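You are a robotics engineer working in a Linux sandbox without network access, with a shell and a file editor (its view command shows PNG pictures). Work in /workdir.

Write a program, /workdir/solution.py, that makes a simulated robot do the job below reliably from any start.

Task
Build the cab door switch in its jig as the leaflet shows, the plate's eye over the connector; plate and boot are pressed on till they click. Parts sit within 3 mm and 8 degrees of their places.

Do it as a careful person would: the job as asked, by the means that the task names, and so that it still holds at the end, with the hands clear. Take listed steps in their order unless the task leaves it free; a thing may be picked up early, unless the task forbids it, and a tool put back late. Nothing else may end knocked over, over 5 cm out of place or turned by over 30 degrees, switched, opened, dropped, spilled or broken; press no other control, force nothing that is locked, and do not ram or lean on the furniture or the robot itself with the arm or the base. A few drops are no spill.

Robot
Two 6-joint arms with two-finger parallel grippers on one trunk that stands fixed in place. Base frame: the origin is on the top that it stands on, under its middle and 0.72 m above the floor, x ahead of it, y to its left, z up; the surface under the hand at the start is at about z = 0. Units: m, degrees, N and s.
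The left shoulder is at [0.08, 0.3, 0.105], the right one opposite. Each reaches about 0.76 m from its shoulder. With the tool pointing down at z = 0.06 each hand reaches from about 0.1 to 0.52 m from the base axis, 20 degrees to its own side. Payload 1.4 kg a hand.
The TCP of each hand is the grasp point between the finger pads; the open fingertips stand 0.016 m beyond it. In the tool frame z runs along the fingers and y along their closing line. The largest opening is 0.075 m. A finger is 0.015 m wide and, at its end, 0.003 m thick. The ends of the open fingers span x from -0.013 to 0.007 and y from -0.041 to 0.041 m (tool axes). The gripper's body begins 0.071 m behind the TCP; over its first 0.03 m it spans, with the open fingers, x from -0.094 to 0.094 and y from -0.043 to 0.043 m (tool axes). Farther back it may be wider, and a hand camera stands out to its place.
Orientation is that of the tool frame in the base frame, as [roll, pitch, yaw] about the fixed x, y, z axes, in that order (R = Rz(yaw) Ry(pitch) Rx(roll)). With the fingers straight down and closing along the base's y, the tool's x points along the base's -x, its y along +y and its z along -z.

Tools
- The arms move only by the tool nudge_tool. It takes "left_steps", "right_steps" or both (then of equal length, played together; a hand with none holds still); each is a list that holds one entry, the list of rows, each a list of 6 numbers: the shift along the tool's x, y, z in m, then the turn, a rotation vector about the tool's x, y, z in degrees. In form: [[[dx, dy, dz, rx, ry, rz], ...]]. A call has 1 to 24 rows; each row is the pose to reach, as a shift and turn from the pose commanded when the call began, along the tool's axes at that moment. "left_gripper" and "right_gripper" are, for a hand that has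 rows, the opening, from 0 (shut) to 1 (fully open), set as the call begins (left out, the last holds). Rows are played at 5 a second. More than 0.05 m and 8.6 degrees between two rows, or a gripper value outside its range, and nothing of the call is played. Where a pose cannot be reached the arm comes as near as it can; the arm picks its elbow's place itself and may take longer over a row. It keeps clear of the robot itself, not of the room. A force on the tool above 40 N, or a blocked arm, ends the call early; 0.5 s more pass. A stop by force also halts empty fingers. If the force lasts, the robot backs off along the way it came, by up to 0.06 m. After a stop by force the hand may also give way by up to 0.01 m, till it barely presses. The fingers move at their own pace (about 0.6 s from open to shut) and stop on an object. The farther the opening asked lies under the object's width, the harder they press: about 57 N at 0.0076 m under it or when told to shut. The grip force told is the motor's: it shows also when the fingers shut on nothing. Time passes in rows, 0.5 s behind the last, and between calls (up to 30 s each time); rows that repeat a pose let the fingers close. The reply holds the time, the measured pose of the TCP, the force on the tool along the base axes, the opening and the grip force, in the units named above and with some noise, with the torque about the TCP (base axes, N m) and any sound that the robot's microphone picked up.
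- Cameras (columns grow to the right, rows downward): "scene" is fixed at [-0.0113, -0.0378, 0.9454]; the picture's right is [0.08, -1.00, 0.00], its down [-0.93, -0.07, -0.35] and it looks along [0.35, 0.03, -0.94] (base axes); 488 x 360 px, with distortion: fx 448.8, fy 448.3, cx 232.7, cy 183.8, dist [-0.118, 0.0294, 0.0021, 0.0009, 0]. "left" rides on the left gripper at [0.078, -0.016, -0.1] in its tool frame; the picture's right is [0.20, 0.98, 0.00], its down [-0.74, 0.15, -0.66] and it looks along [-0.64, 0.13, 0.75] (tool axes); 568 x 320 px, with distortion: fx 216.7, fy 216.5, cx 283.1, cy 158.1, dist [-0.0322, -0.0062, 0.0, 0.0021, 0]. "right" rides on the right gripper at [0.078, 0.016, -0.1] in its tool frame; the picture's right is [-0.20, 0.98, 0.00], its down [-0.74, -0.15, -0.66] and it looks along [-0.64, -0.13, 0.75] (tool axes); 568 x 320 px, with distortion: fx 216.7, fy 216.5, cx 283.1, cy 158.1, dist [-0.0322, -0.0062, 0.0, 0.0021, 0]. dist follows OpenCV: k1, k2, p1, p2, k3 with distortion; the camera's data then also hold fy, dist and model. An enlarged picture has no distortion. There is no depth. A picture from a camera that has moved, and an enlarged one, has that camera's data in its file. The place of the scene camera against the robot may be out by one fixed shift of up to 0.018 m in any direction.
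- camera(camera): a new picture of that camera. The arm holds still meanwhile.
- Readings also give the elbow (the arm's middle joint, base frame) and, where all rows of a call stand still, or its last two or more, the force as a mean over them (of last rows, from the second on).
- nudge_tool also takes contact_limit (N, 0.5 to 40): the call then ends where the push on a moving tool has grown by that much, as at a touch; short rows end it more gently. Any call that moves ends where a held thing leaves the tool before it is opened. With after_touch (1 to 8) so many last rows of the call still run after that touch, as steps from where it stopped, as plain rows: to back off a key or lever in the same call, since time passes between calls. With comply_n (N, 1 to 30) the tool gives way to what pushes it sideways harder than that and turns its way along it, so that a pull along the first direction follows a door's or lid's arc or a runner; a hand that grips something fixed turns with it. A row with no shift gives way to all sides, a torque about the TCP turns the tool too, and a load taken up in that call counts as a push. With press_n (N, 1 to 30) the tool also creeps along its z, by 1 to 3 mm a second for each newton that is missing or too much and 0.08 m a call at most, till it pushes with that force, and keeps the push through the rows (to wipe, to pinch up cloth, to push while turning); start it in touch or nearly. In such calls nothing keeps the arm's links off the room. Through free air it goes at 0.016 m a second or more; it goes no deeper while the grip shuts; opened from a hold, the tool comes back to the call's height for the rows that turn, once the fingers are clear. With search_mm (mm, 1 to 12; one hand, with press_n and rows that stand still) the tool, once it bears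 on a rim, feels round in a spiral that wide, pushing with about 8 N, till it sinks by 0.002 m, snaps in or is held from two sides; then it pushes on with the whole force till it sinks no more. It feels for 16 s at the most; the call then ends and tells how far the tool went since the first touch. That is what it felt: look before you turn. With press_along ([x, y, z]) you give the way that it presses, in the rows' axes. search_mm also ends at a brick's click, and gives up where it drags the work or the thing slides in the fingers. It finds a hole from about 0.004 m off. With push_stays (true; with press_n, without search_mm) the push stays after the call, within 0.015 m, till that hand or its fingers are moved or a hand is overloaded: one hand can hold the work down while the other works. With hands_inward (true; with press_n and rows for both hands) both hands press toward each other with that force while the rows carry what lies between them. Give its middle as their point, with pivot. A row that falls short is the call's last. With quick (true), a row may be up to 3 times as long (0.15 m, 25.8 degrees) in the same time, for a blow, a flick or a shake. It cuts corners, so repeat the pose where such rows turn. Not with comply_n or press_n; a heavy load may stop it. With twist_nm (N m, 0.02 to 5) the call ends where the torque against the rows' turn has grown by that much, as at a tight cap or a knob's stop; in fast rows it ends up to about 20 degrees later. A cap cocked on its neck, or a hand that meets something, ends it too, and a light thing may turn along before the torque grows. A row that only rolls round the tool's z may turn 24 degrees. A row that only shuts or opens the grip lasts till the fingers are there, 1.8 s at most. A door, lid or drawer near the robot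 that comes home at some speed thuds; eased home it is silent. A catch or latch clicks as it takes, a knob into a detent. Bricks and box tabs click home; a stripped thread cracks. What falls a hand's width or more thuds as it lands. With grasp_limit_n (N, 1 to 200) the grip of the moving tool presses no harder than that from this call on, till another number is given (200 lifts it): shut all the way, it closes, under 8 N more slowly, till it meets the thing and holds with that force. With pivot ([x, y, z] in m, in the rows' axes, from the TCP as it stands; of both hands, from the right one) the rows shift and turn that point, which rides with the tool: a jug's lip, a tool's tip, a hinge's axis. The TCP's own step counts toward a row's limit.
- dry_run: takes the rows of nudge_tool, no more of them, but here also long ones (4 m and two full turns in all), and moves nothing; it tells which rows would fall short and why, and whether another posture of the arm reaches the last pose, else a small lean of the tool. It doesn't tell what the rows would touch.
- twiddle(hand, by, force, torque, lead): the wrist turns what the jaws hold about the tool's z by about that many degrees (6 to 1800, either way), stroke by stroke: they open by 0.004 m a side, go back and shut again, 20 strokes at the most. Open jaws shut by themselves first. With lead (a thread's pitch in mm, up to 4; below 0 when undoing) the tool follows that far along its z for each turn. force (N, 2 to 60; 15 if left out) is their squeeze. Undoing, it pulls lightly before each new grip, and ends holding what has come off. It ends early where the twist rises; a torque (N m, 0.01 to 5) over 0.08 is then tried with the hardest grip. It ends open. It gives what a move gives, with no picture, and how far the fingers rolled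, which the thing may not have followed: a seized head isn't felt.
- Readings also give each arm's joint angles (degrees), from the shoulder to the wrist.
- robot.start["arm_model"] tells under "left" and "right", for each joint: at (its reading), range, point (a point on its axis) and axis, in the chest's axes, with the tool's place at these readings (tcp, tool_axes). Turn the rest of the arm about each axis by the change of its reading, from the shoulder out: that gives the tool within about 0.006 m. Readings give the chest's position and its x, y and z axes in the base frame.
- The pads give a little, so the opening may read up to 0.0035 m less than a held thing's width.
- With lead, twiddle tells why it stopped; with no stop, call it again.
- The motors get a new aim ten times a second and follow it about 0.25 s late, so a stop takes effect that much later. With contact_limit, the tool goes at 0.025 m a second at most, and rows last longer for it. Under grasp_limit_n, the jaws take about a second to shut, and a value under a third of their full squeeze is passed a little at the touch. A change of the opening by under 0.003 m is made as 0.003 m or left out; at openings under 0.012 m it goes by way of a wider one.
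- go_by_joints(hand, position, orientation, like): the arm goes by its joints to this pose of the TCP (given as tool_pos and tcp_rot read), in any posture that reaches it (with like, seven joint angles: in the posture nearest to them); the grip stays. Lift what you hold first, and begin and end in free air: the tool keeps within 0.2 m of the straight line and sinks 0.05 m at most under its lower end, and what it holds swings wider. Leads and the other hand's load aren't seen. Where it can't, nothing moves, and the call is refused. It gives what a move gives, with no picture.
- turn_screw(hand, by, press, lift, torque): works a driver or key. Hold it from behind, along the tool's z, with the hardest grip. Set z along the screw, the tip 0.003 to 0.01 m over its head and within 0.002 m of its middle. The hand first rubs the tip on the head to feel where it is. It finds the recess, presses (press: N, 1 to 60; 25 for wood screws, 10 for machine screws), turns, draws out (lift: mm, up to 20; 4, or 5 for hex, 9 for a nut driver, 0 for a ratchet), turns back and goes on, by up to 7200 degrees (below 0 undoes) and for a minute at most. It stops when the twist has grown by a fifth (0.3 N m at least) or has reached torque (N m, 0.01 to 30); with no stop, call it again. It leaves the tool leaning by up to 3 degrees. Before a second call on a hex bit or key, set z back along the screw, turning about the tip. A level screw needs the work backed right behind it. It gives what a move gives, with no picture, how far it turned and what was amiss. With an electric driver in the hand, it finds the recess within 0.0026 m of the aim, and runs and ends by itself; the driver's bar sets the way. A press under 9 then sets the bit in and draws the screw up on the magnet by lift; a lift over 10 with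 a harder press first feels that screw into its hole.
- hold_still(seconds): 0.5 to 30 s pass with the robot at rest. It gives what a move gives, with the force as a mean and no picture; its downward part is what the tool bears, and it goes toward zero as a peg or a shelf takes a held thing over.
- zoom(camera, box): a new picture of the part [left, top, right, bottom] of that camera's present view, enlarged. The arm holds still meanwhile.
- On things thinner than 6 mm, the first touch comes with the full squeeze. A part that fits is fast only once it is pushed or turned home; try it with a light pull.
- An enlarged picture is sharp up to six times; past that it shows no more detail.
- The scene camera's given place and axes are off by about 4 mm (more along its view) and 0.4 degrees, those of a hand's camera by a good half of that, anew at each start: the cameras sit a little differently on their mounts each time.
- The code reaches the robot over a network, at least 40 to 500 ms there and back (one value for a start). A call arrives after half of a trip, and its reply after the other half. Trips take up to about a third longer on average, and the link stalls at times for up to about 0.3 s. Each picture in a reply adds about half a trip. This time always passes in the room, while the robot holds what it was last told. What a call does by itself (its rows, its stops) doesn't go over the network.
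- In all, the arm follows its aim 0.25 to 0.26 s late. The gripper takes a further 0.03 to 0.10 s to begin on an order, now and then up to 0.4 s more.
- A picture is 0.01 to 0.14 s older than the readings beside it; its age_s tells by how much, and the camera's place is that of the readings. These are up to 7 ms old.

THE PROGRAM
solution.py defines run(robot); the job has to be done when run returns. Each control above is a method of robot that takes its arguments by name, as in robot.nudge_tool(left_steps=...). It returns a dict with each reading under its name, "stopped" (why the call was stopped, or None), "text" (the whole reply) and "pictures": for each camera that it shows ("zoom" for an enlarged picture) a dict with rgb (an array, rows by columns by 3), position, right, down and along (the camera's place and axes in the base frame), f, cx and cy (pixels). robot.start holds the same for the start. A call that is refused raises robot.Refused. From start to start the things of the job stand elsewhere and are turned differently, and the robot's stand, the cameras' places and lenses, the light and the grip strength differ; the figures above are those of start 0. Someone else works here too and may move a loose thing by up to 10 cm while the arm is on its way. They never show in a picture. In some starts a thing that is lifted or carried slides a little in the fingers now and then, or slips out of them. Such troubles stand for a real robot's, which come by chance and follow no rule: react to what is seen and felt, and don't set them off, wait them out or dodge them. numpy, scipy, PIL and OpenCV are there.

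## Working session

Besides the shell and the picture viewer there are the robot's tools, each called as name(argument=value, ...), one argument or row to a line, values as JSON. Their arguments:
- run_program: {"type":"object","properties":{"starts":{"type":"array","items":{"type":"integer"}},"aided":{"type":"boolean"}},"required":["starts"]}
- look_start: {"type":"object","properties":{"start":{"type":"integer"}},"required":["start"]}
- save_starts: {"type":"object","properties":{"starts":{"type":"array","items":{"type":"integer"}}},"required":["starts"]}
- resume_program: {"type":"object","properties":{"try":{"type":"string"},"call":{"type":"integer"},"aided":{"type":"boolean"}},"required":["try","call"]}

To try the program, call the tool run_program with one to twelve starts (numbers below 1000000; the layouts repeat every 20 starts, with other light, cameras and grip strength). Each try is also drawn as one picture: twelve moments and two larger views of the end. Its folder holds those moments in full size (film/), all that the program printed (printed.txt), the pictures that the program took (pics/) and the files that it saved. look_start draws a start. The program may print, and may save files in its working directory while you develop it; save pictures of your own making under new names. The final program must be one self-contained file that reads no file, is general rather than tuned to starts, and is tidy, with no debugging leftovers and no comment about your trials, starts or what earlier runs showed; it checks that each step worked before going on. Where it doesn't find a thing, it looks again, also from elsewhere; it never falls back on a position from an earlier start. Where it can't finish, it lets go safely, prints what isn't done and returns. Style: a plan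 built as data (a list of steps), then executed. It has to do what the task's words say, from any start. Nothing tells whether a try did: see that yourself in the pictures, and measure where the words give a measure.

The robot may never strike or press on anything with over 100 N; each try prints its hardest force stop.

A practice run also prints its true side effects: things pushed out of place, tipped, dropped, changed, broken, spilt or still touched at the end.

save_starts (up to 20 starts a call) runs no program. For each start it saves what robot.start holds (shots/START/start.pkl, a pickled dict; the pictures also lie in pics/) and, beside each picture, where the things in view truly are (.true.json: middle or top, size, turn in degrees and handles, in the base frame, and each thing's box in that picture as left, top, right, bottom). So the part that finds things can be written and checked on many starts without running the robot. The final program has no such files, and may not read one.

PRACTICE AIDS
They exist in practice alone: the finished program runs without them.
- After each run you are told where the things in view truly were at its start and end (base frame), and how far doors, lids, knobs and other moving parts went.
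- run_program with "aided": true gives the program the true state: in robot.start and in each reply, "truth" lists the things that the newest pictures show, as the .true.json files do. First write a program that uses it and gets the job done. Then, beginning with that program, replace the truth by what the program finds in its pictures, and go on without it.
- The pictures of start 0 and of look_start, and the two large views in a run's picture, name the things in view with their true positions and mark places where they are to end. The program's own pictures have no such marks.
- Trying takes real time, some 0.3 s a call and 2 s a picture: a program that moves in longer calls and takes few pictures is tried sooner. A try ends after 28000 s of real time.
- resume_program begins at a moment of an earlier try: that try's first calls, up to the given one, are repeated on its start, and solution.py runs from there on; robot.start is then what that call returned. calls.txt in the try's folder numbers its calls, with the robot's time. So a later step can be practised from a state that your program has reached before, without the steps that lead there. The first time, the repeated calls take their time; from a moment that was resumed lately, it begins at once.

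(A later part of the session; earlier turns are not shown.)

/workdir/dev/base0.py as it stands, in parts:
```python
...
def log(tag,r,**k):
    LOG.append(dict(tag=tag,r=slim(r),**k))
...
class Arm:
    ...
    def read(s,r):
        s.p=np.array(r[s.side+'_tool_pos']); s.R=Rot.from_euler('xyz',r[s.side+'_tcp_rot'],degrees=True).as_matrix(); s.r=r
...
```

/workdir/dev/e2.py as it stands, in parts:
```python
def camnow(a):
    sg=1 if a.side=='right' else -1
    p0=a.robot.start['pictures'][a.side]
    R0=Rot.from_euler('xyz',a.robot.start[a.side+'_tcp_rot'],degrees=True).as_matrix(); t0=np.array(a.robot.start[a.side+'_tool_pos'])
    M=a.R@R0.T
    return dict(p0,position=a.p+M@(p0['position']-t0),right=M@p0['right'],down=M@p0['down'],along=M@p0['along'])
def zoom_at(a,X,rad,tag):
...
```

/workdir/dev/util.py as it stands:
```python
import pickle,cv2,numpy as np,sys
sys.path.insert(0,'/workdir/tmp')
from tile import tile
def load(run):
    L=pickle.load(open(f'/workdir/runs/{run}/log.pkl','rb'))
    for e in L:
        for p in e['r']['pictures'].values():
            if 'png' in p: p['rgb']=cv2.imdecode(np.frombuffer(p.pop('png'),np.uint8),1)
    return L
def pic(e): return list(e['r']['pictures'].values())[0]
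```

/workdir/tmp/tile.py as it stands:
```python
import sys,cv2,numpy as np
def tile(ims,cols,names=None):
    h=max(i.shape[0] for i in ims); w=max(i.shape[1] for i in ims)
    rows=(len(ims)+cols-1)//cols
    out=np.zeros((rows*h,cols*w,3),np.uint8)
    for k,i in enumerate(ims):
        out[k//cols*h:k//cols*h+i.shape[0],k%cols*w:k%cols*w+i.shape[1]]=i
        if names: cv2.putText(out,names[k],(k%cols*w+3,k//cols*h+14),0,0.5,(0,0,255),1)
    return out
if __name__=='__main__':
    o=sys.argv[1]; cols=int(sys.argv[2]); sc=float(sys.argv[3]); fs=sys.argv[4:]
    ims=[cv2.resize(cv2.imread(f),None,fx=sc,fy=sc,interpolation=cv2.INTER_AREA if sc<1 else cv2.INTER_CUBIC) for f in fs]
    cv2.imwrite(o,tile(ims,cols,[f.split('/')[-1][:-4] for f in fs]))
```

View /workdir/tmp/a.png

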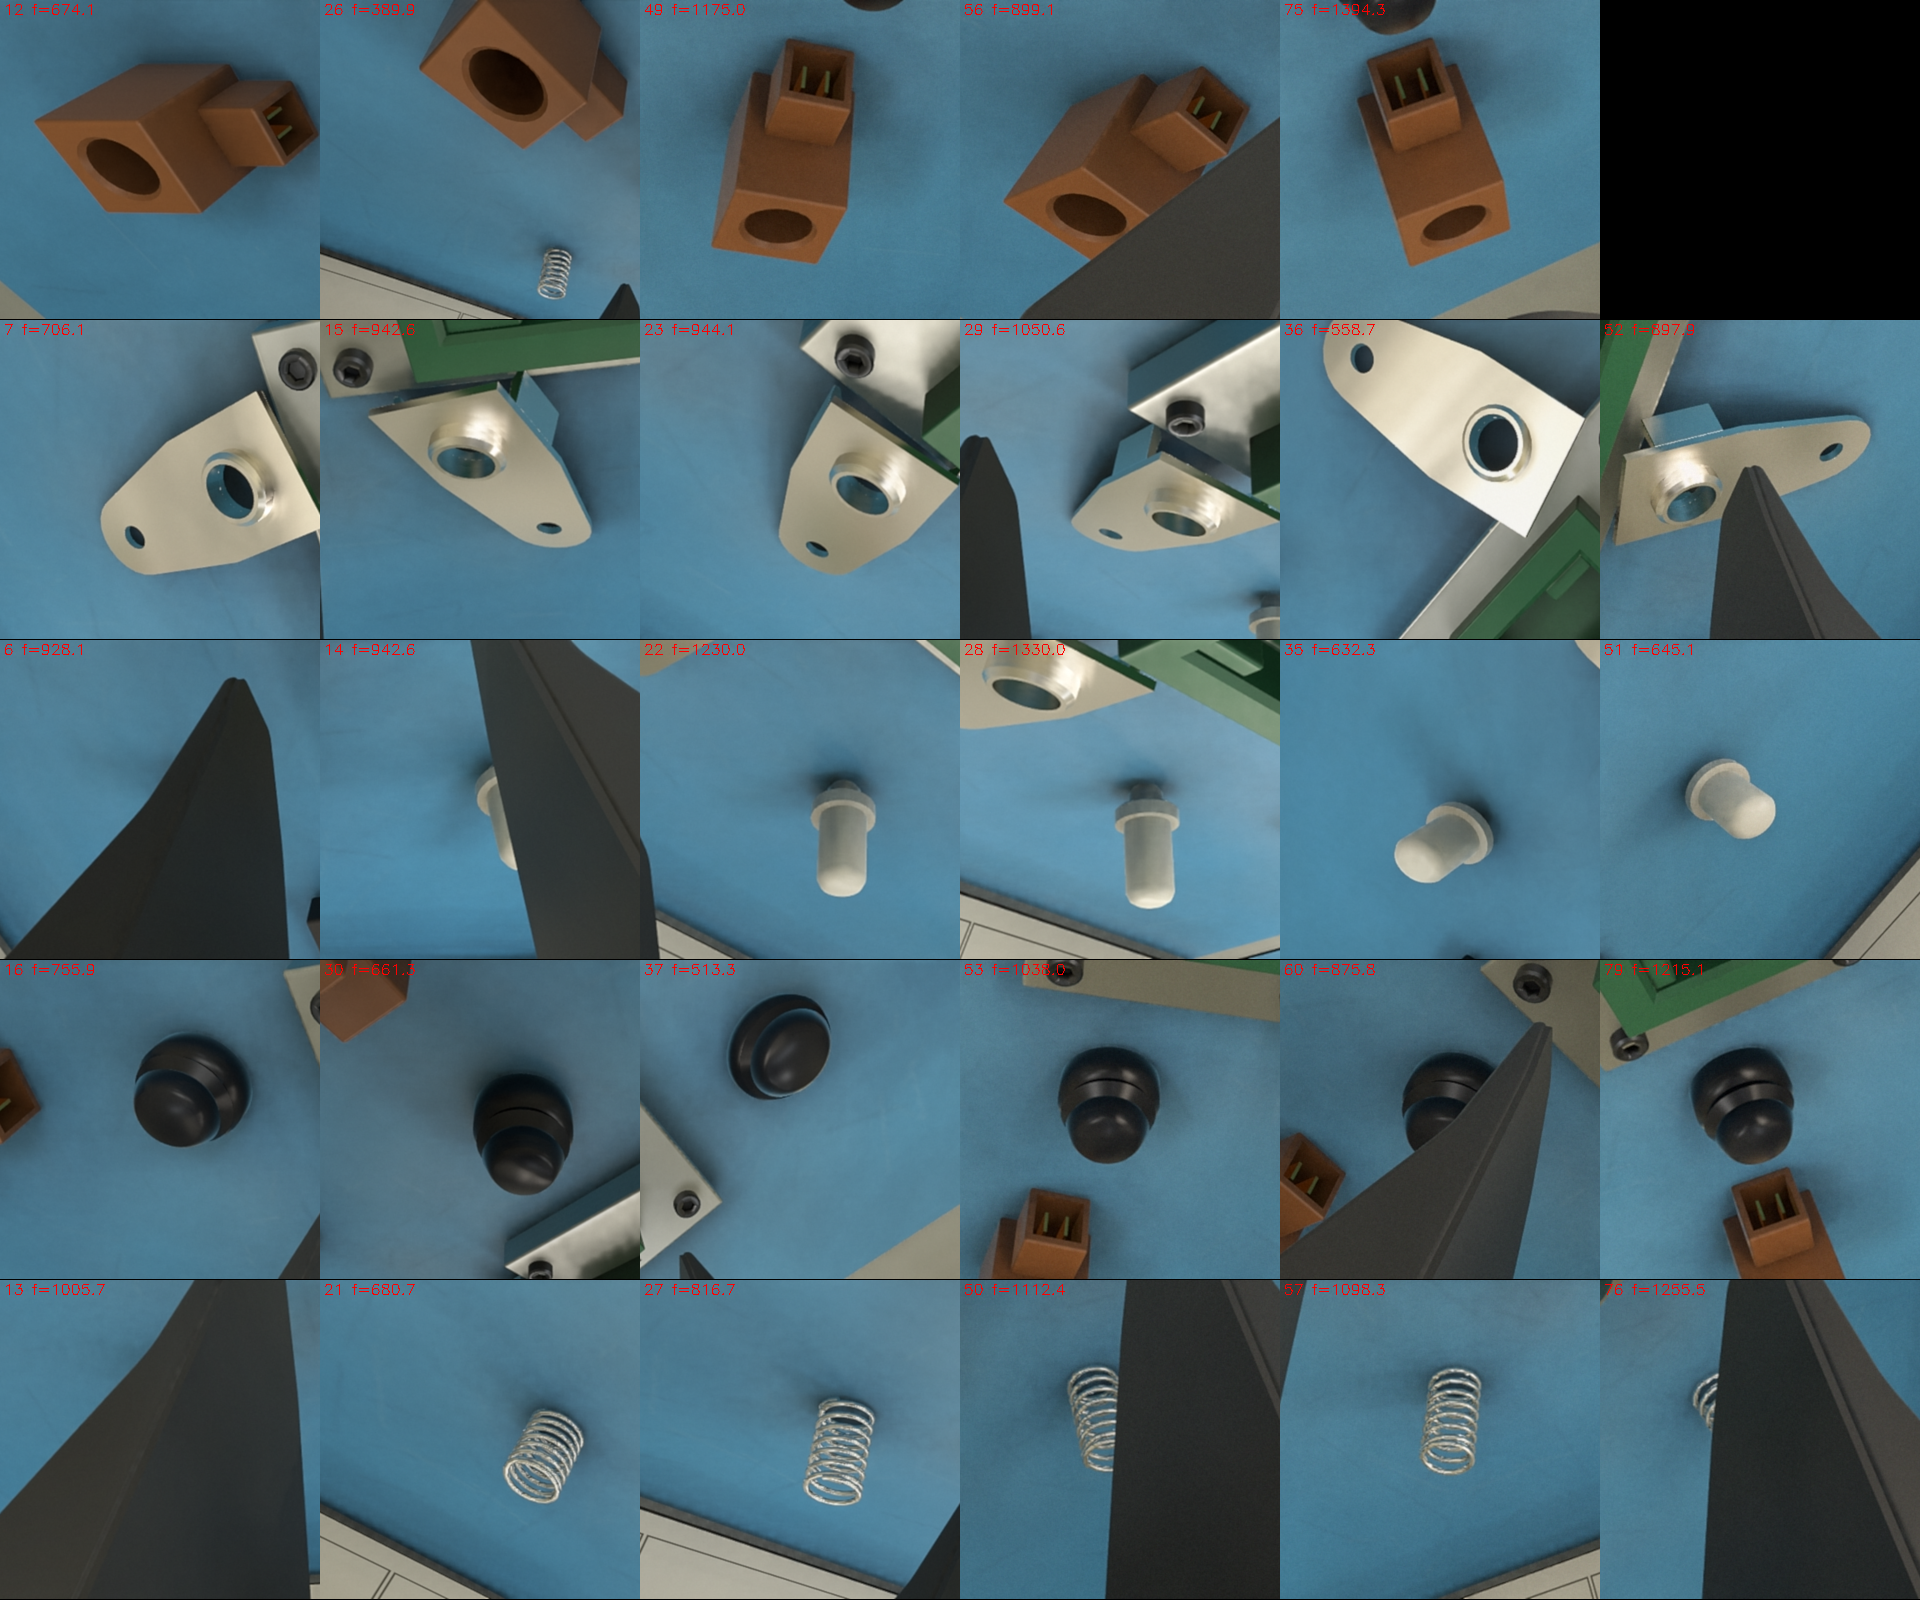

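```bash
cd /workdir; mkdir -p src; cat > src/a_geometry.py <<'E'
import itertools
from dataclasses import dataclass, field

import cv2
import numpy as np
from scipy.optimize import least_squares
from scipy.spatial import ConvexHull
from scipy.spatial.transform import Rotation

MM = 1e-3
DEG = np.pi / 180
X, Y, Z = np.eye(3)


# ---------------------------------------------------------------- poses (4 x 4 matrices)

def unit(v):
    return v / np.maximum(np.linalg.norm(v, axis=-1, keepdims=True), 1e-12)


def turn(vector):
    return cv2.Rodrigues(np.asarray(vector, float))[0]


def turn_vector(R):
    return Rotation.from_matrix(R).as_rotvec()


def turn_onto(a, b):
    """The smallest rotation that takes direction a to direction b."""
    axis = np.cross(a, b)
    if np.linalg.norm(axis) < 1e-9:
        axis = np.cross(a, [0.48, 0.6, 0.64])
    return turn(unit(axis) * angle(a, b))


def angle(a, b):
    return np.arctan2(np.linalg.norm(np.cross(a, b)), np.dot(a, b))


def bearing(v):
    return np.arctan2(v[1], v[0])


def wrap(a):
    return (a + np.pi) % (2 * np.pi) - np.pi


def pose(position=(0, 0, 0), R=np.eye(3)):
    T = np.eye(4)
    T[:3, :3], T[:3, 3] = R, position
    return T


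def inv(T):
    return pose(-T[:3, :3].T @ T[:3, 3], T[:3, :3].T)


def apply(T, points):
    return np.asarray(points, float) @ T[:3, :3].T + T[:3, 3]


def shifted(T, shift):
    return pose(T[:3, 3] + shift, T[:3, :3])


def moved(T, step):
    """T shifted by step[:3] and turned about its own origin by step[3:], in the outer axes."""
    return pose(T[:3, 3] + step[:3], turn(step[3:]) @ T[:3, :3])


def difference(A, B):
    """The step with moved(B, step) == A."""
    return np.r_[A[:3, 3] - B[:3, 3], turn_vector(A[:3, :3] @ B[:3, :3].T)]


def hand_axes(heading, pitch=0.0, roll=0.0):
    """Fingers down, camera looking towards heading; pitch swings the fingertips that way."""
    return turn(heading * Z) @ turn(-pitch * Y) @ turn(roll * X) @ np.diag([-1.0, 1, -1])

E
cat > src/b_shapes.py <<'E'

# ---------------------------------------------------------------- shapes

class Shape:
    """The sharp edges, round outlines and convex pieces of a thing. Built in mm, kept in m."""

    def __init__(self, spacing=1.5):
        self.spacing = spacing
        self.points, self.tangents = np.zeros((0, 3)), np.zeros((0, 3))
        self.round = np.zeros((0, 4))
        self.solids = []
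        self.corners = np.zeros((0, 3))

    def count(self, length):
        return max(2, int(round(length / self.spacing)))

    def add(self, points, tangents):
        self.points = np.vstack([self.points, points * MM])
        self.tangents = np.vstack([self.tangents, unit(tangents)])

    def line(self, *corners):
        for a, b in zip(np.array(corners, float), np.array(corners[1:], float)):
            n = self.count(np.linalg.norm(b - a))
            self.add(a + np.outer((np.arange(n) + 0.5) / n, b - a), np.tile(b - a, (n, 1)))

    def loop(self, outline, z):
        self.line(*[(x, y, z) for x, y in list(outline) + [outline[0]]])

    def ring(self, radius, z, x=0.0, y=0.0, arc=(0, 360)):
        n = self.count(radius * (arc[1] - arc[0]) * DEG)
        a = (arc[0] + (arc[1] - arc[0]) * (np.arange(n) + 0.5) / n) * DEG
        self.add(np.c_[x + radius * np.cos(a), y + radius * np.sin(a), np.full(n, z)],
                 np.c_[-np.sin(a), np.cos(a), np.zeros(n)])

    def solid(self, corners):
        corners = np.array(corners, float) * MM
        self.solids.append(np.unique(ConvexHull(corners).equations.round(7), axis=0))
        self.corners = np.vstack([self.corners, corners])

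    def block(self, xs, ys, zs, edges=True):
        self.solid(list(itertools.product(xs, ys, zs)))
        if edges:
            outline = rectangle(xs, ys)
            for z in zs:
                self.loop(outline, z)
            for x, y in outline:
                self.line((x, y, zs[0]), (x, y, zs[1]))

    def lathe(self, profile, x=0.0, y=0.0, outline=True):
        """A convex body of revolution; profile is (radius, z) from the bottom up."""
        a = np.arange(20) * np.pi / 10
        self.solid([(x + r * np.cos(b), y + r * np.sin(b), z) for r, z in profile for b in a])
        for p, q in zip(np.array(profile, float), np.array(profile[1:], float)) if outline else ():
            n = self.count(np.linalg.norm(q - p))
            normal = unit(np.array([q[1] - p[1], p[0] - q[0]]))
            along = p + np.outer((np.arange(n) + 0.5) / n, q - p)
            self.round = np.vstack([self.round, np.c_[along * MM, np.tile(normal, (n, 1))]])

    def outline(self, eye):
        """Edge points and their directions as seen from eye, and which of them exist."""
        r, z, nr, nz = np.repeat(self.round, 2, axis=0).T
        cos = (r * nr - nz * (eye[2] - z)) / np.maximum(nr * np.hypot(eye[0], eye[1]), 1e-9)
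        a = bearing(eye) + np.arccos(np.clip(cos, -1, 1)) * np.tile([1, -1], len(self.round))
        points = np.c_[r * np.cos(a), r * np.sin(a), z]
        tangents = unit(np.cross(np.c_[nr * np.cos(a), nr * np.sin(a), nz], points - eye))
        exists = np.r_[np.ones(len(self.points), bool), np.abs(cos) < 1]
        return np.vstack([self.points, points]), np.vstack([self.tangents, tangents]), exists

    def hides(self, eye, points, grow=-0.15 * MM):
        """Which points lie behind or inside the shape, grown by the given margin."""
        hidden = np.zeros(len(points), bool)
        for planes in self.solids:
            gap = planes[:, :3] @ eye + planes[:, 3] - grow
            rate = (points - eye) @ planes[:, :3].T
            t = -gap / np.where(np.abs(rate) < 1e-12, 1e-12, rate)
            enter = np.where(rate < 0, t, 0).max(axis=1)
            leave = np.where(rate >= 0, t, 1).min(axis=1)
            hidden |= enter < np.minimum(leave, 1)
        return hidden


def rectangle(xs, ys):
    return [(xs[0], ys[0]), (xs[1], ys[0]), (xs[1], ys[1]), (xs[0], ys[1])]

E
cat > src/c_fit.py <<'E'

# ---------------------------------------------------------------- pictures and edge fitting

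class View:
    """A picture with its camera's pose (x right, y down, z along the view)."""

    def __init__(self, picture, camera):
        self.rgb = np.ascontiguousarray(picture["rgb"][:, :, :3])
        self.f, self.centre = picture["f"], np.array([picture["cx"], picture["cy"]])
        self.size = np.array(self.rgb.shape[1::-1])
        self.camera = camera
        self.blockers = []
        self.tone = np.log(self.rgb.astype(np.float32) + 20)
        self.blurs = {}

    @property
    def eye(self):
        return self.camera[:3, 3]

    def project(self, points):
        p = (np.asarray(points) - self.eye) @ self.camera[:3, :3]
        return self.centre + self.f * p[..., :2] / np.maximum(p[..., 2:], 1e-3)

    def rays(self, pixels):
        p = (np.atleast_2d(pixels) - self.centre) / self.f
        return unit(np.c_[p, np.ones(len(p))] @ self.camera[:3, :3].T)

    def on_level(self, pixels, z):
        """Where the pixels' rays meet the level plane at height z."""
        rays = self.rays(pixels)
        return self.eye + rays * (z - self.eye[2]) / np.minimum(rays[:, 2:], -1e-3)

    def inside(self, pixels, margin=3):
        return np.all((pixels > margin) & (pixels < self.size - 1 - margin), axis=-1)

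    def open_to(self, points):
        """Which points are in the picture with nothing known in front of them."""
        seen = self.inside(self.project(points))
        for shape, T, grow in self.blockers:
            back = inv(T)
            seen[seen] = ~shape.hides(apply(back, self.eye), apply(back, points[seen]), grow)
        return seen

    def scale(self, point):
        """Pixels per metre at a point."""
        return self.f / max((point - self.eye) @ self.camera[:3, 2], 0.02)

    def sample(self, pixels, blur=0.8):
        if blur not in self.blurs:
            self.blurs[blur] = cv2.GaussianBlur(self.tone, (0, 0), blur)
        flat = np.asarray(pixels, np.float32).reshape(len(pixels), -1, 2)
        tones = cv2.remap(self.blurs[blur], flat, None, cv2.INTER_LINEAR, borderMode=cv2.BORDER_REPLICATE)
        return tones.reshape(np.shape(pixels)[:-1] + (3,))

    def edges_of(self, shape, T):
        """The shape's visible edge points: indices, places, pixels and normals in the picture."""
        eye = apply(inv(T), self.eye)
        points, tangents, seen = shape.outline(eye)
        seen[seen] = ~shape.hides(eye, points[seen])
        index = np.flatnonzero(seen)
        index = index[self.open_to(apply(T, points[index]))]
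        places = apply(T, points[index])
        pixels = self.project(places)
        along = unit(self.project(places + 1e-4 * tangents[index] @ T[:3, :3].T) - pixels)
        return index, places, pixels, along[:, ::-1] * [1, -1]

    def steps(self, pixels, normals, reach, keep=4):
        """Offsets and strengths of the clearest steps in tone along each normal."""
        blur = 0.8 if reach < 10 else 1.5
        offsets = np.arange(-np.ceil(reach) - 2, np.ceil(reach) + 3)
        along = normals[:, ::-1] * [1, -1]
        line = pixels[:, None] + offsets[:, None] * normals[:, None]
        lanes = [self.sample(line + k * blur * along[:, None], blur) for k in (-2, 0, 2)]
        tones = sum(lanes) / 3
        across = np.linalg.norm(tones[:, 2:] - tones[:, :-2], axis=2) * blur
        sideways = np.linalg.norm(lanes[2] - lanes[0], axis=2)[:, 1:-1] / 2
        before, mid, after = across[:, :-2], across[:, 1:-1], across[:, 2:]
        peak = (mid > before) & (mid >= after) & (mid > 1.5 * sideways[:, 1:-1]) & (mid > 0.035)
        where = offsets[2:-2] + 0.5 * (before - after) / np.minimum(before - 2 * mid + after, -1e-9)
        strength = np.where(peak, mid, 0)
        best = np.argsort(-strength, axis=1)[:, :keep]
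        return np.take_along_axis(where, best, 1), np.take_along_axis(strength, best, 1)


@dataclass
class Fit:
    pose: np.ndarray
    score: float = 0.0
    seen: int = 0
    information: np.ndarray = field(default_factory=lambda: np.zeros((6, 6)))


def match(where, strength, offset, width):
    """For each edge point the likeliest step near its present offset, and a weight for it."""
    likely = np.minimum(strength / 0.25, 1) ** 0.7 * np.exp(-0.5 * ((where - offset[:, None]) / width) ** 2)
    best = likely.argmax(axis=1)[:, None]
    return np.take_along_axis(where, best, 1)[:, 0], np.take_along_axis(likely, best, 1)[:, 0]


def fit_shape(shape, views, guess, spread, reaches=(4, 2, 1, 0.6), prior=None):
    """Fits a shape's edges to the views.

    spread says how far each of the six coordinates may stray from the prior (the guess if none
    is given), or is a 6 x 6 information matrix. reaches are the search widths in mm, round by
    round. The score is the share of edge points that found a step in the picture.
    """
    prior = guess if prior is None else prior
    hold = spread if np.ndim(spread) == 2 else np.diag(1 / np.square(spread))
    T, result = guess, Fit(guess)
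    for reach in reaches:
        parts = []
        for view in views:
            _, places, pixels, normals = view.edges_of(shape, T)
            if len(places) < 8:
                continue
            scale = view.scale(T[:3, 3])
            p = (places - view.eye) @ view.camera[:3, :3]
            depth = -(normals * p[:, :2]).sum(axis=1) / p[:, 2]
            push = view.f / p[:, 2:] * np.c_[normals, depth] @ view.camera[:3, :3].T
            width = max(reach * MM * scale, 2.0)
            parts.append((np.c_[push, np.cross(places - T[:3, 3], push)], width, scale,
                          *view.steps(pixels, normals, width)))
        if not parts:
            return Fit(guess)
        step, off = np.zeros(6), difference(T, prior)
        for narrow in (0.6, 0.45, 0.35):
            information, pull = np.zeros((6, 6)), np.zeros(6)
            for J, width, scale, where, strength in parts:
                target, weight = match(where, strength, J @ step, narrow * width)
                weight = weight / (3 * max(narrow * width, 0.2 * MM * scale)) ** 2
                information += J.T @ (J * weight[:, None])
                pull += J.T @ (weight * target)
            step = np.linalg.solve(information + hold, pull - hold @ off)
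        T = moved(T, step)
        hits = np.concatenate([
            ((np.abs(where - (J @ step)[:, None]) < max(0.3 * MM * scale, 0.9)) & (strength > 0.05)).any(axis=1)
            for J, width, scale, where, strength in parts])
        result = Fit(T, float(hits.mean()), len(hits), information)
    return result

E
cat > dev/lib.py <<'E'
import glob,sys
sys.path.insert(0,'/workdir/dev')
from util import *
for f in sorted(glob.glob('/workdir/src/[a-y]_*.py')):
    exec(compile(open(f).read(),f,'exec'))
def campose(p):
    R=np.c_[p['right'],p['down'],p['along']]
    u,_,v=np.linalg.svd(R)
    return pose(p['position'],u@v)
def toolpose(r,side):
    return pose(r[side+'_tool_pos'],Rotation.from_euler('xyz',r[side+'_tcp_rot'],degrees=True).as_matrix())
def draw(view,items,sc=1,crop=None):
    im=cv2.resize(view.rgb[:,:,::-1],None,fx=sc,fy=sc,interpolation=cv2.INTER_CUBIC)
    for k,(shape,T) in enumerate(items):
        _,_,px,n=view.edges_of(shape,T)
        for p in px: cv2.circle(im,tuple(int(round(c*16)) for c in (p+0.5)*sc-0.5),10,[(0,0,255),(255,0,255),(0,255,255),(0,255,0),(255,255,0),(0,128,255)][k%6],-1,cv2.LINE_AA,4)
    return im
E
cat > tmp/j1.py <<'E'
exec(open('/workdir/dev/lib.py').read())
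L=load('005_start12')
ims=[];names=[]
for i,e in enumerate(L):
    if e['tag']=='jig' and i in (5,11,20,25):
        im=cv2.resize(pic(e)['rgb'][:,:,::-1],None,fx=1.7,fy=1.7,interpolation=cv2.INTER_CUBIC); ims.append(im); names.append(str(i))
    if e['tag']=='jig': print(i,end=' ')
cv2.imwrite('tmp/a.png',tile(ims,2,names))
E
python3 tmp/j1.py
```

```text
5 9 11 18 20 25 32 34 39 41 48 55 62 64 66 68 70 72 74 81 
```

View /workdir/tmp/a.png

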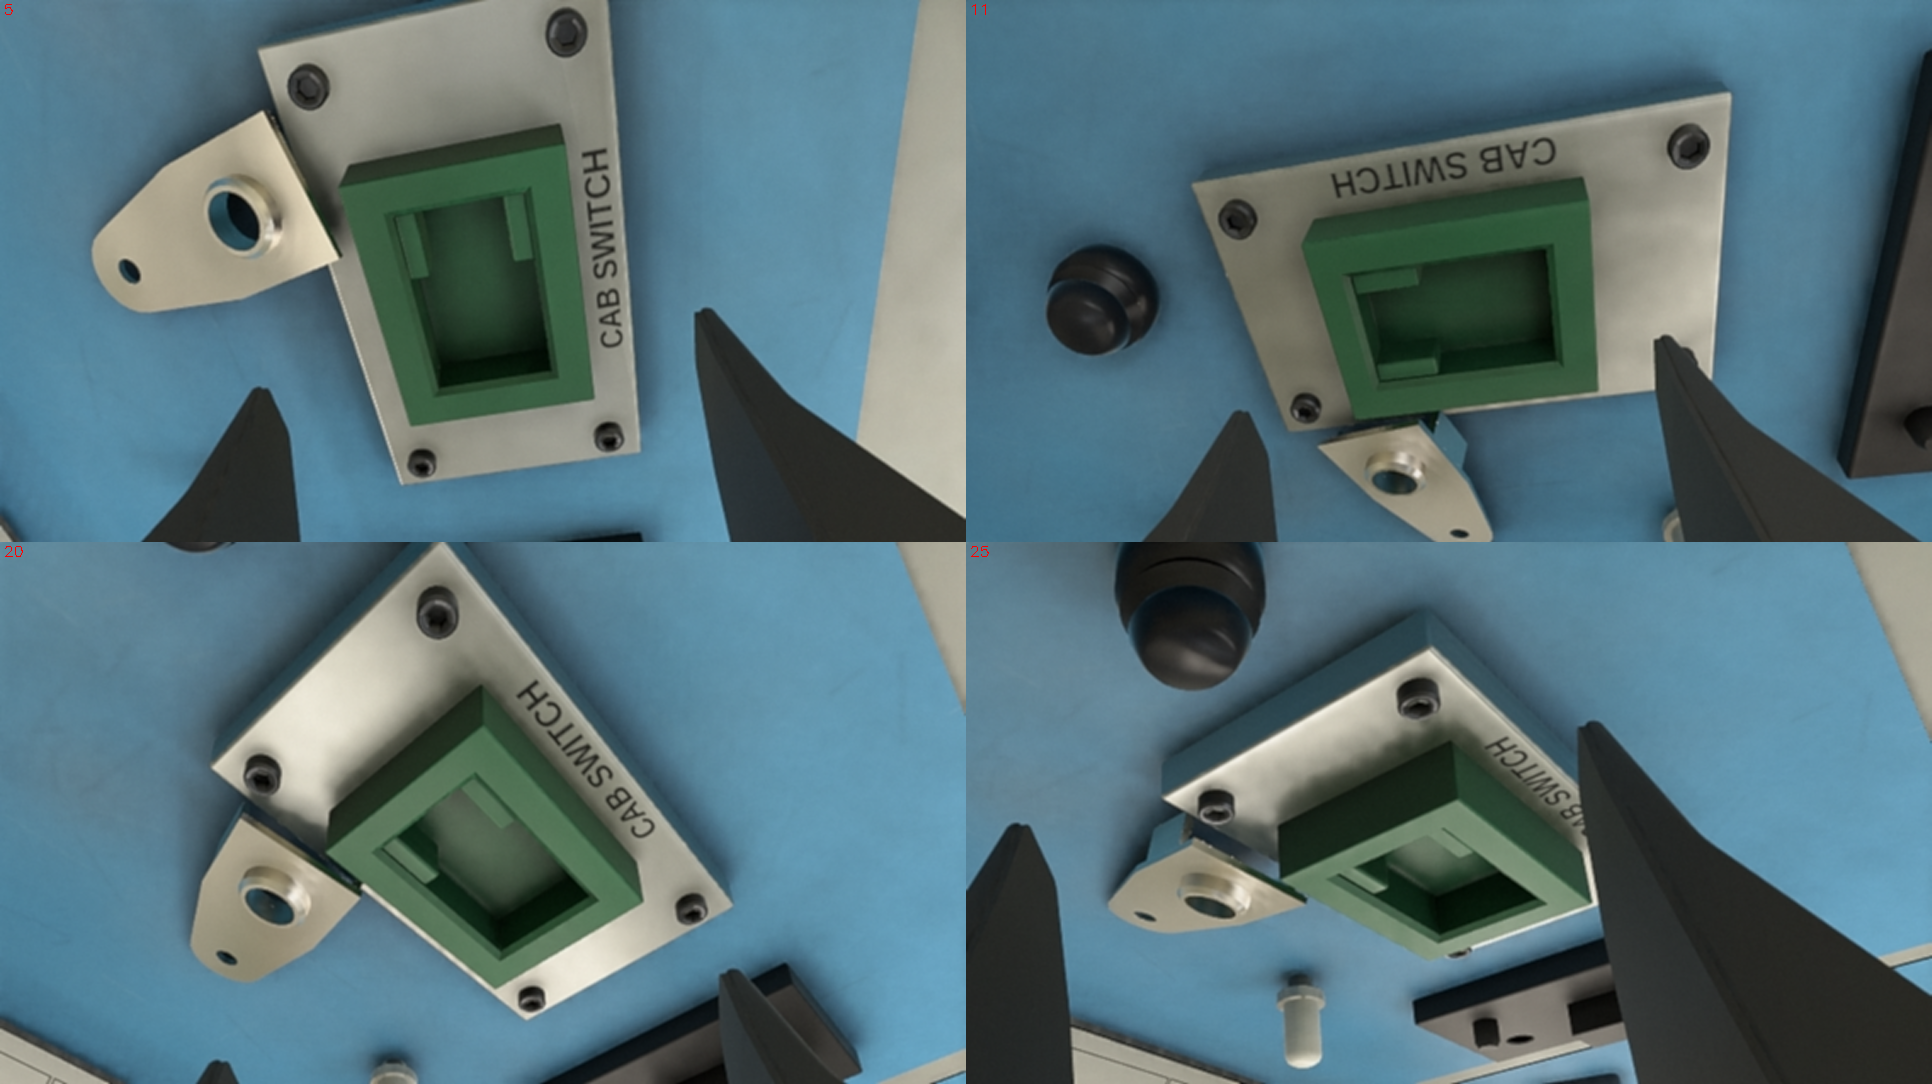

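```bash
cd /workdir; cat > tmp/j2.py <<'E'
exec(open('/workdir/dev/lib.py').read())
L=load('005_start12')
obs={5:((0,0),{'b++':(259,50),'b-+':(402,484),'b--':(639,451),'s++':(308,89),'s+-':(566,34),'s-+':(422,465),'s--':(609,439),'g++':(340,186),'g+-':(565,143),'g-+':(411,426),'g--':(593,399),'p++':(384,214),'p+-':(531,187),'p-+':(432,396),'p--':(557,377)}),
11:((966,0),{'b+-':(1192,183),'b--':(1731,93),'b++':(1290,431),'s+-':(1237,222),'s--':(1690,150),'s++':(1305,410),'g+-':(1302,243),'g--':(1589,204),'g++':(1354,419),'g-+':(1598,390),'p+-':(1342,274),'p--':(1553,244),'p++':(1379,381),'p-+':(1562,363)}),
20:((0,542),{'b++':(212,767),'b-+':(527,1020),'b--':(733,905),'s+-':(437,618),'s++':(262,778),'s-+':(532,1002),'s--':(692,912),'g+-':(483,725),'g++':(326,853),'g-+':(497,988),'g--':(643,902),'p+-':(476,773),'p++':(372,852),'p-+':(501,957),'p--':(598,900)}),
25:((966,542),{'b+-':(1431,647),'b++':(1163,797),'f+-':(1427,608),'f++':(1162,765),'s+-':(1418,704),'s++':(1216,812),'g+-':(1458,797),'g++':(1279,872),'g--':(1592,902),'h+-':(1452,742),'h++':(1278,826)})}
names=['bx','by','bz','sx','sy','sz','gx','gy','gz','px','py','ox','oy']
d0=np.array([60,35,10,52,27,14,32,23,24,23,15,0,0.])
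J=pose([0.21,0.02,0],turn(-90*DEG*Z))
def P(d,k):
    d=dict(zip(names,d)); sx,sy=[1 if c=='+' else -1 for c in k[1:]]
    t=k[0]
    if t in 'bf': return [sx*d['bx'],sy*d['by'],d['bz']*(t=='b')]
    if t=='s': return [sx*d['sx'],sy*d['sy'],d['sz']]
    if t in 'gh': return [sx*d['gx']+d['ox'],sy*d['gy']+d['oy'],d['gz'] if t=='g' else d['bz']]
    return [sx*d['px']+d['ox'],sy*d['py']+d['oy'],d['gz']]
def res(x):
    r=[]
    for n,(i,(o,pts)) in enumerate(obs.items()):
        p=pic(L[i]); v=View(p,campose(p)); T=moved(J,x[13+6*n:19+6*n])
        for k,px in pts.items():
            r+=list(v.project(apply(T,np.array(P(x,k))*MM))-((np.array(px)-o+0.5)/1.7-0.5))
    r.append((x[0]-60)*10)
    return r
s=least_squares(res,np.r_[d0,np.zeros(24)],x_scale=np.r_[np.ones(13),np.ones(24)*1e-3])
print(dict(zip(names,s.x.round(2))),np.std(s.fun))
for n in range(4): print(s.x[13+6*n:16+6*n].round(4),(s.x[16+6*n:19+6*n]/DEG).round(1))
E
python3 tmp/j2.py
```

```text
{'bx': np.float64(60.0), 'by': np.float64(35.98), 'bz': np.float64(9.43), 'sx': np.float64(51.56), 'sy': np.float64(27.22), 'sz': np.float64(12.66), 'gx': np.float64(31.69), 'gy': np.float64(23.95), 'gz': np.float64(23.38), 'px': np.float64(23.9), 'py': np.float64(15.75), 'ox': np.float64(2.29), 'oy': np.float64(0.22)} 0.77815197435139
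[0.0013 0.0024 0.0043] [ 2.3  0.5 -1.2]
[0.004  0.0047 0.0051] [ 3.4  0.9 -1.3]
[0.002  0.0066 0.0067] [ 2.5  1.2 -0.8]
[0.0047 0.0044 0.0099] [ 3.1  1.  -1. ]
```

```bash
cd /workdir; cat > dev/dims.py <<'E'
exec(open('/workdir/dev/lib.py').read())
class Fixed(Shape):
    """shape whose sample counts are replayed, so that indices stay the same when dims change"""
    tape=None; rec=None
    def count(self,length):
        if Fixed.tape is not None: return Fixed.tape.pop(0)
        n=Shape.count(self,length); Fixed.rec.append(n); return n
    def solid(self,c):
        if Fixed.tape is None: Shape.solid(self,c)
def build(fn,d,tape=None):
    Fixed.tape=None if tape is None else list(tape); Fixed.rec=[]
    s=fn(Fixed,**d); return s,Fixed.rec
def calibrate(fn,dims,free,groups,reach=0.8,rounds=3,spread=None,verbose=True):
    """groups: list of [views, T]; returns dims"""
    dims=dict(dims)
    for it in range(rounds):
        shape,tape=build(fn,dims)
        data=[]
        for g,(views,T) in enumerate(groups):
            for v in views:
                idx,pl,px,n=v.edges_of(shape,T)
                if len(idx)<8: continue
                sc=v.scale(T[:3,3]); w=max(reach*MM*sc,2)
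                t,wt=match(*v.steps(px,n,w),np.zeros(len(px)),w*0.5)
                ok=wt>0.1
                data.append((g,v,idx[ok],px[ok]+n[ok]*t[ok,None],n[ok],np.sqrt(wt[ok])/sc/MM))
        nf=len(free)
        cache={}
        def res(x):
            key=tuple(x[:nf])
            if key not in cache: cache[key]=build(fn,{**dims,**dict(zip(free,x[:nf]))},tape)[0]
            s=cache[key]; out=[]
            Ts=[moved(T,x[nf+6*g:nf+6*g+6]*[MM,MM,MM,DEG,DEG,DEG]) for g,(_,T) in enumerate(groups)]
            for g,v,idx,tg,n,w in data:
                p=s.outline(apply(inv(Ts[g]),v.eye))[0][idx]
                out.append(((v.project(apply(Ts[g],p))-tg)*n).sum(1)*w)
            out.append((x[:nf]-x0[:nf])*0.05)
            sp=np.array(spread if spread is not None else [50]*6)
            out.append((x[nf:].reshape(-1,6)/sp).ravel()*0.1)
            return np.concatenate(out)
        x0=np.r_[[dims[k] for k in free],np.zeros(6*len(groups))]
        s=least_squares(res,x0,loss='soft_l1',f_scale=0.1,max_nfev=8,diff_step=None)
        dims.update(dict(zip(free,[float(round(a,3)) for a in s.x[:nf]])))
        for g in range(len(groups)): groups[g][1]=moved(groups[g][1],s.x[nf+6*g:nf+6*g+6]*[MM,MM,MM,DEG,DEG,DEG])
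        if verbose and it==rounds-1: print({k:round(v,2) for k,v in dims.items()},'mad',np.median(np.abs(s.fun)).round(3))
    return dims
def jig_fn(S,bx=60,by=36,bz=9.4,sx=51.56,sy=27.2,sz=12.7,sr=4.2,gx=31.7,gy=23.95,gz=23.4,px=23.9,py=15.75,ox=2.3,c=1.5,cz=2,kx=8,ky=10,kz=20):
    s=S(2.5)
    s.block((-bx,bx),(-by,by),(0,bz))
    for a in (-1,1):
        for b in (-1,1):
            s.ring(sr,sz,a*sx,b*sy); s.ring(sr,bz,a*sx,b*sy); s.lathe([(sr,bz),(sr,sz)],a*sx,b*sy,outline=False)
    out=rectangle((ox-gx,ox+gx),(-gy,gy))
    s.loop(out,gz); s.loop(out,bz)
    for x,y in out: s.line((x,y,bz),(x,y,gz))
    s.loop(rectangle((ox-px,ox+px),(-py,py)),gz)
    s.loop(rectangle((ox-px+c,ox+px-c),(-py+c,py-c)),gz-cz)
    s.block((ox-gx,ox-px),(-gy,gy),(bz,gz),False); s.block((ox+px,ox+gx),(-gy,gy),(bz,gz),False)
    s.block((ox-gx,ox+gx),(-gy,-py),(bz,gz),False); s.block((ox-gx,ox+gx),(py,gy),(bz,gz),False)
    for b in (-1,1):
        s.line((ox+px-c,b*ky,kz),(ox+kx,b*ky,kz),(ox+kx,b*(py-c),kz))
    return s
import inspect
def defaults(fn): return {k:p.default for k,p in inspect.signature(fn).parameters.items() if k!='S'}
E
cat > tmp/j3.py <<'E'
exec(open('/workdir/dev/dims.py').read())
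L=load('005_start12')
d=defaults(jig_fn); shape=build(jig_fn,d)[0]
J=pose([0.213,0.0245,0.005],turn(-91*DEG*Z))
groups=[];ids=[]
rng=np.random.default_rng(0)
for i,e in enumerate(L):
    if e['tag']!='jig': continue
    p=pic(e); v=View(p,campose(p)); best=None
    for k in range(25):
        g=moved(J,np.r_[rng.normal(0,0.006,3),rng.normal(0,2*DEG,3)])
        f=fit_shape(shape,[v],g,[0.01]*3+[4*DEG]*3,(8,5,3,2,1,0.6))
        if best is None or f.score>best.score: best=f
    print(i,e['side'],round(best.score,2),best.seen,(difference(best.pose,J)/[MM,MM,MM,DEG,DEG,DEG]).round(1))
    groups.append([[v],best.pose]); ids.append(i)
d=calibrate(jig_fn,d,[k for k in d if k!='bx'],groups,reach=1.0,rounds=3)
d=calibrate(jig_fn,d,[k for k in d if k!='bx'],groups,reach=0.5,rounds=2)
shape=build(jig_fn,d)[0]
pickle.dump((d,{i:g[1] for i,g in zip(ids,groups)}),open('tmp/jig5.pkl','wb'))
cv2.imwrite('tmp/a.png',tile([draw(g[0][0],[(shape,g[1])],1.6) for g in [groups[k] for k in (0,4,5,11)]],2))
E
time python3 tmp/j3.py
```

```text
5 right 0.81 488 [-1.7 -2.9  1.   1.7  0.6 -0.1]
9 right 0.6 556 [-0.3 -1.9 -0.1  2.1  1.  -0.4]
11 right 0.61 543 [ 0.5  0.2  1.3  3.3  0.6 -0.2]
18 right 0.62 552 [ 2.6  1.5  1.8  3.1  0.4 -0.1]
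20 right 0.73 587 [-1.7  0.8  3.4  2.2  1.4 -0. ]
25 right 0.58 541 [ 0.6 -4.   7.1  2.1  0.7 -0.8]
32 right 0.84 482 [-2.  -4.4  0.8  1.3  0.6 -0.1]
34 right 0.68 564 [ 0.9 -2.2  1.5  2.2  0.2 -0. ]
39 right 0.77 513 [ 2.8 -2.2  4.3  2.5  0.5 -0.4]
41 right 0.57 517 [-0.8  0.3  0.3  3.4  0.8 -0.1]
48 left 0.72 583 [  0.9 -10.5  -7.2   1.    3.3   0.6]
55 left 0.6 568 [ 3.9 -8.8 -4.9  0.4  4.6  1.2]
62 left 0.59 544 [ 6.  -6.3 -7.4 -0.1  3.   1.1]
64 left 0.63 569 [ 2.9 -3.2 -7.6 -1.   2.9  0.8]
66 left 0.53 590 [ -0.1 -10.2  -3.9   0.8   4.6   0.4]
68 left 0.53 520 [  3.7 -12.7  -6.6  -1.    2.9  -0.2]
70 left 0.74 500 [ -3.6 -11.1  -5.8   0.7   2.7   1. ]
72 left 0.64 571 [ -2.4 -10.   -9.6   0.5   2.1   0.5]
74 left 0.66 503 [  1.8 -11.5  -9.7   0.8   2.2   0.6]
81 left 0.57 516 [ 6.7 -6.6 -8.9  0.3  2.7  1. ]
{'bx': 60, 'by': 36.16, 'bz': 9.65, 'sx': 51.33, 'sy': 27.2, 'sz': 13.26, 'sr': 4.01, 'gx': 31.45, 'gy': 23.98, 'gz': 24.9, 'px': 23.6, 'py': 15.96, 'ox': 2.6, 'c': 1.49, 'cz': 1.7, 'kx': 7.46, 'ky': 9.73, 'kz': 22.66} mad 0.083
{'bx': 60, 'by': 36.17, 'bz': 9.68, 'sx': 51.33, 'sy': 27.19, 'sz': 13.29, 'sr': 4.01, 'gx': 31.44, 'gy': 23.98, 'gz': 24.95, 'px': 23.55, 'py': 15.97, 'ox': 2.61, 'c': 1.5, 'cz': 1.65, 'kx': 7.47, 'ky': 9.73, 'kz': 22.71} mad 0.077
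real	0m25.893s
user	0m31.127s
sys	0m0.349s
```

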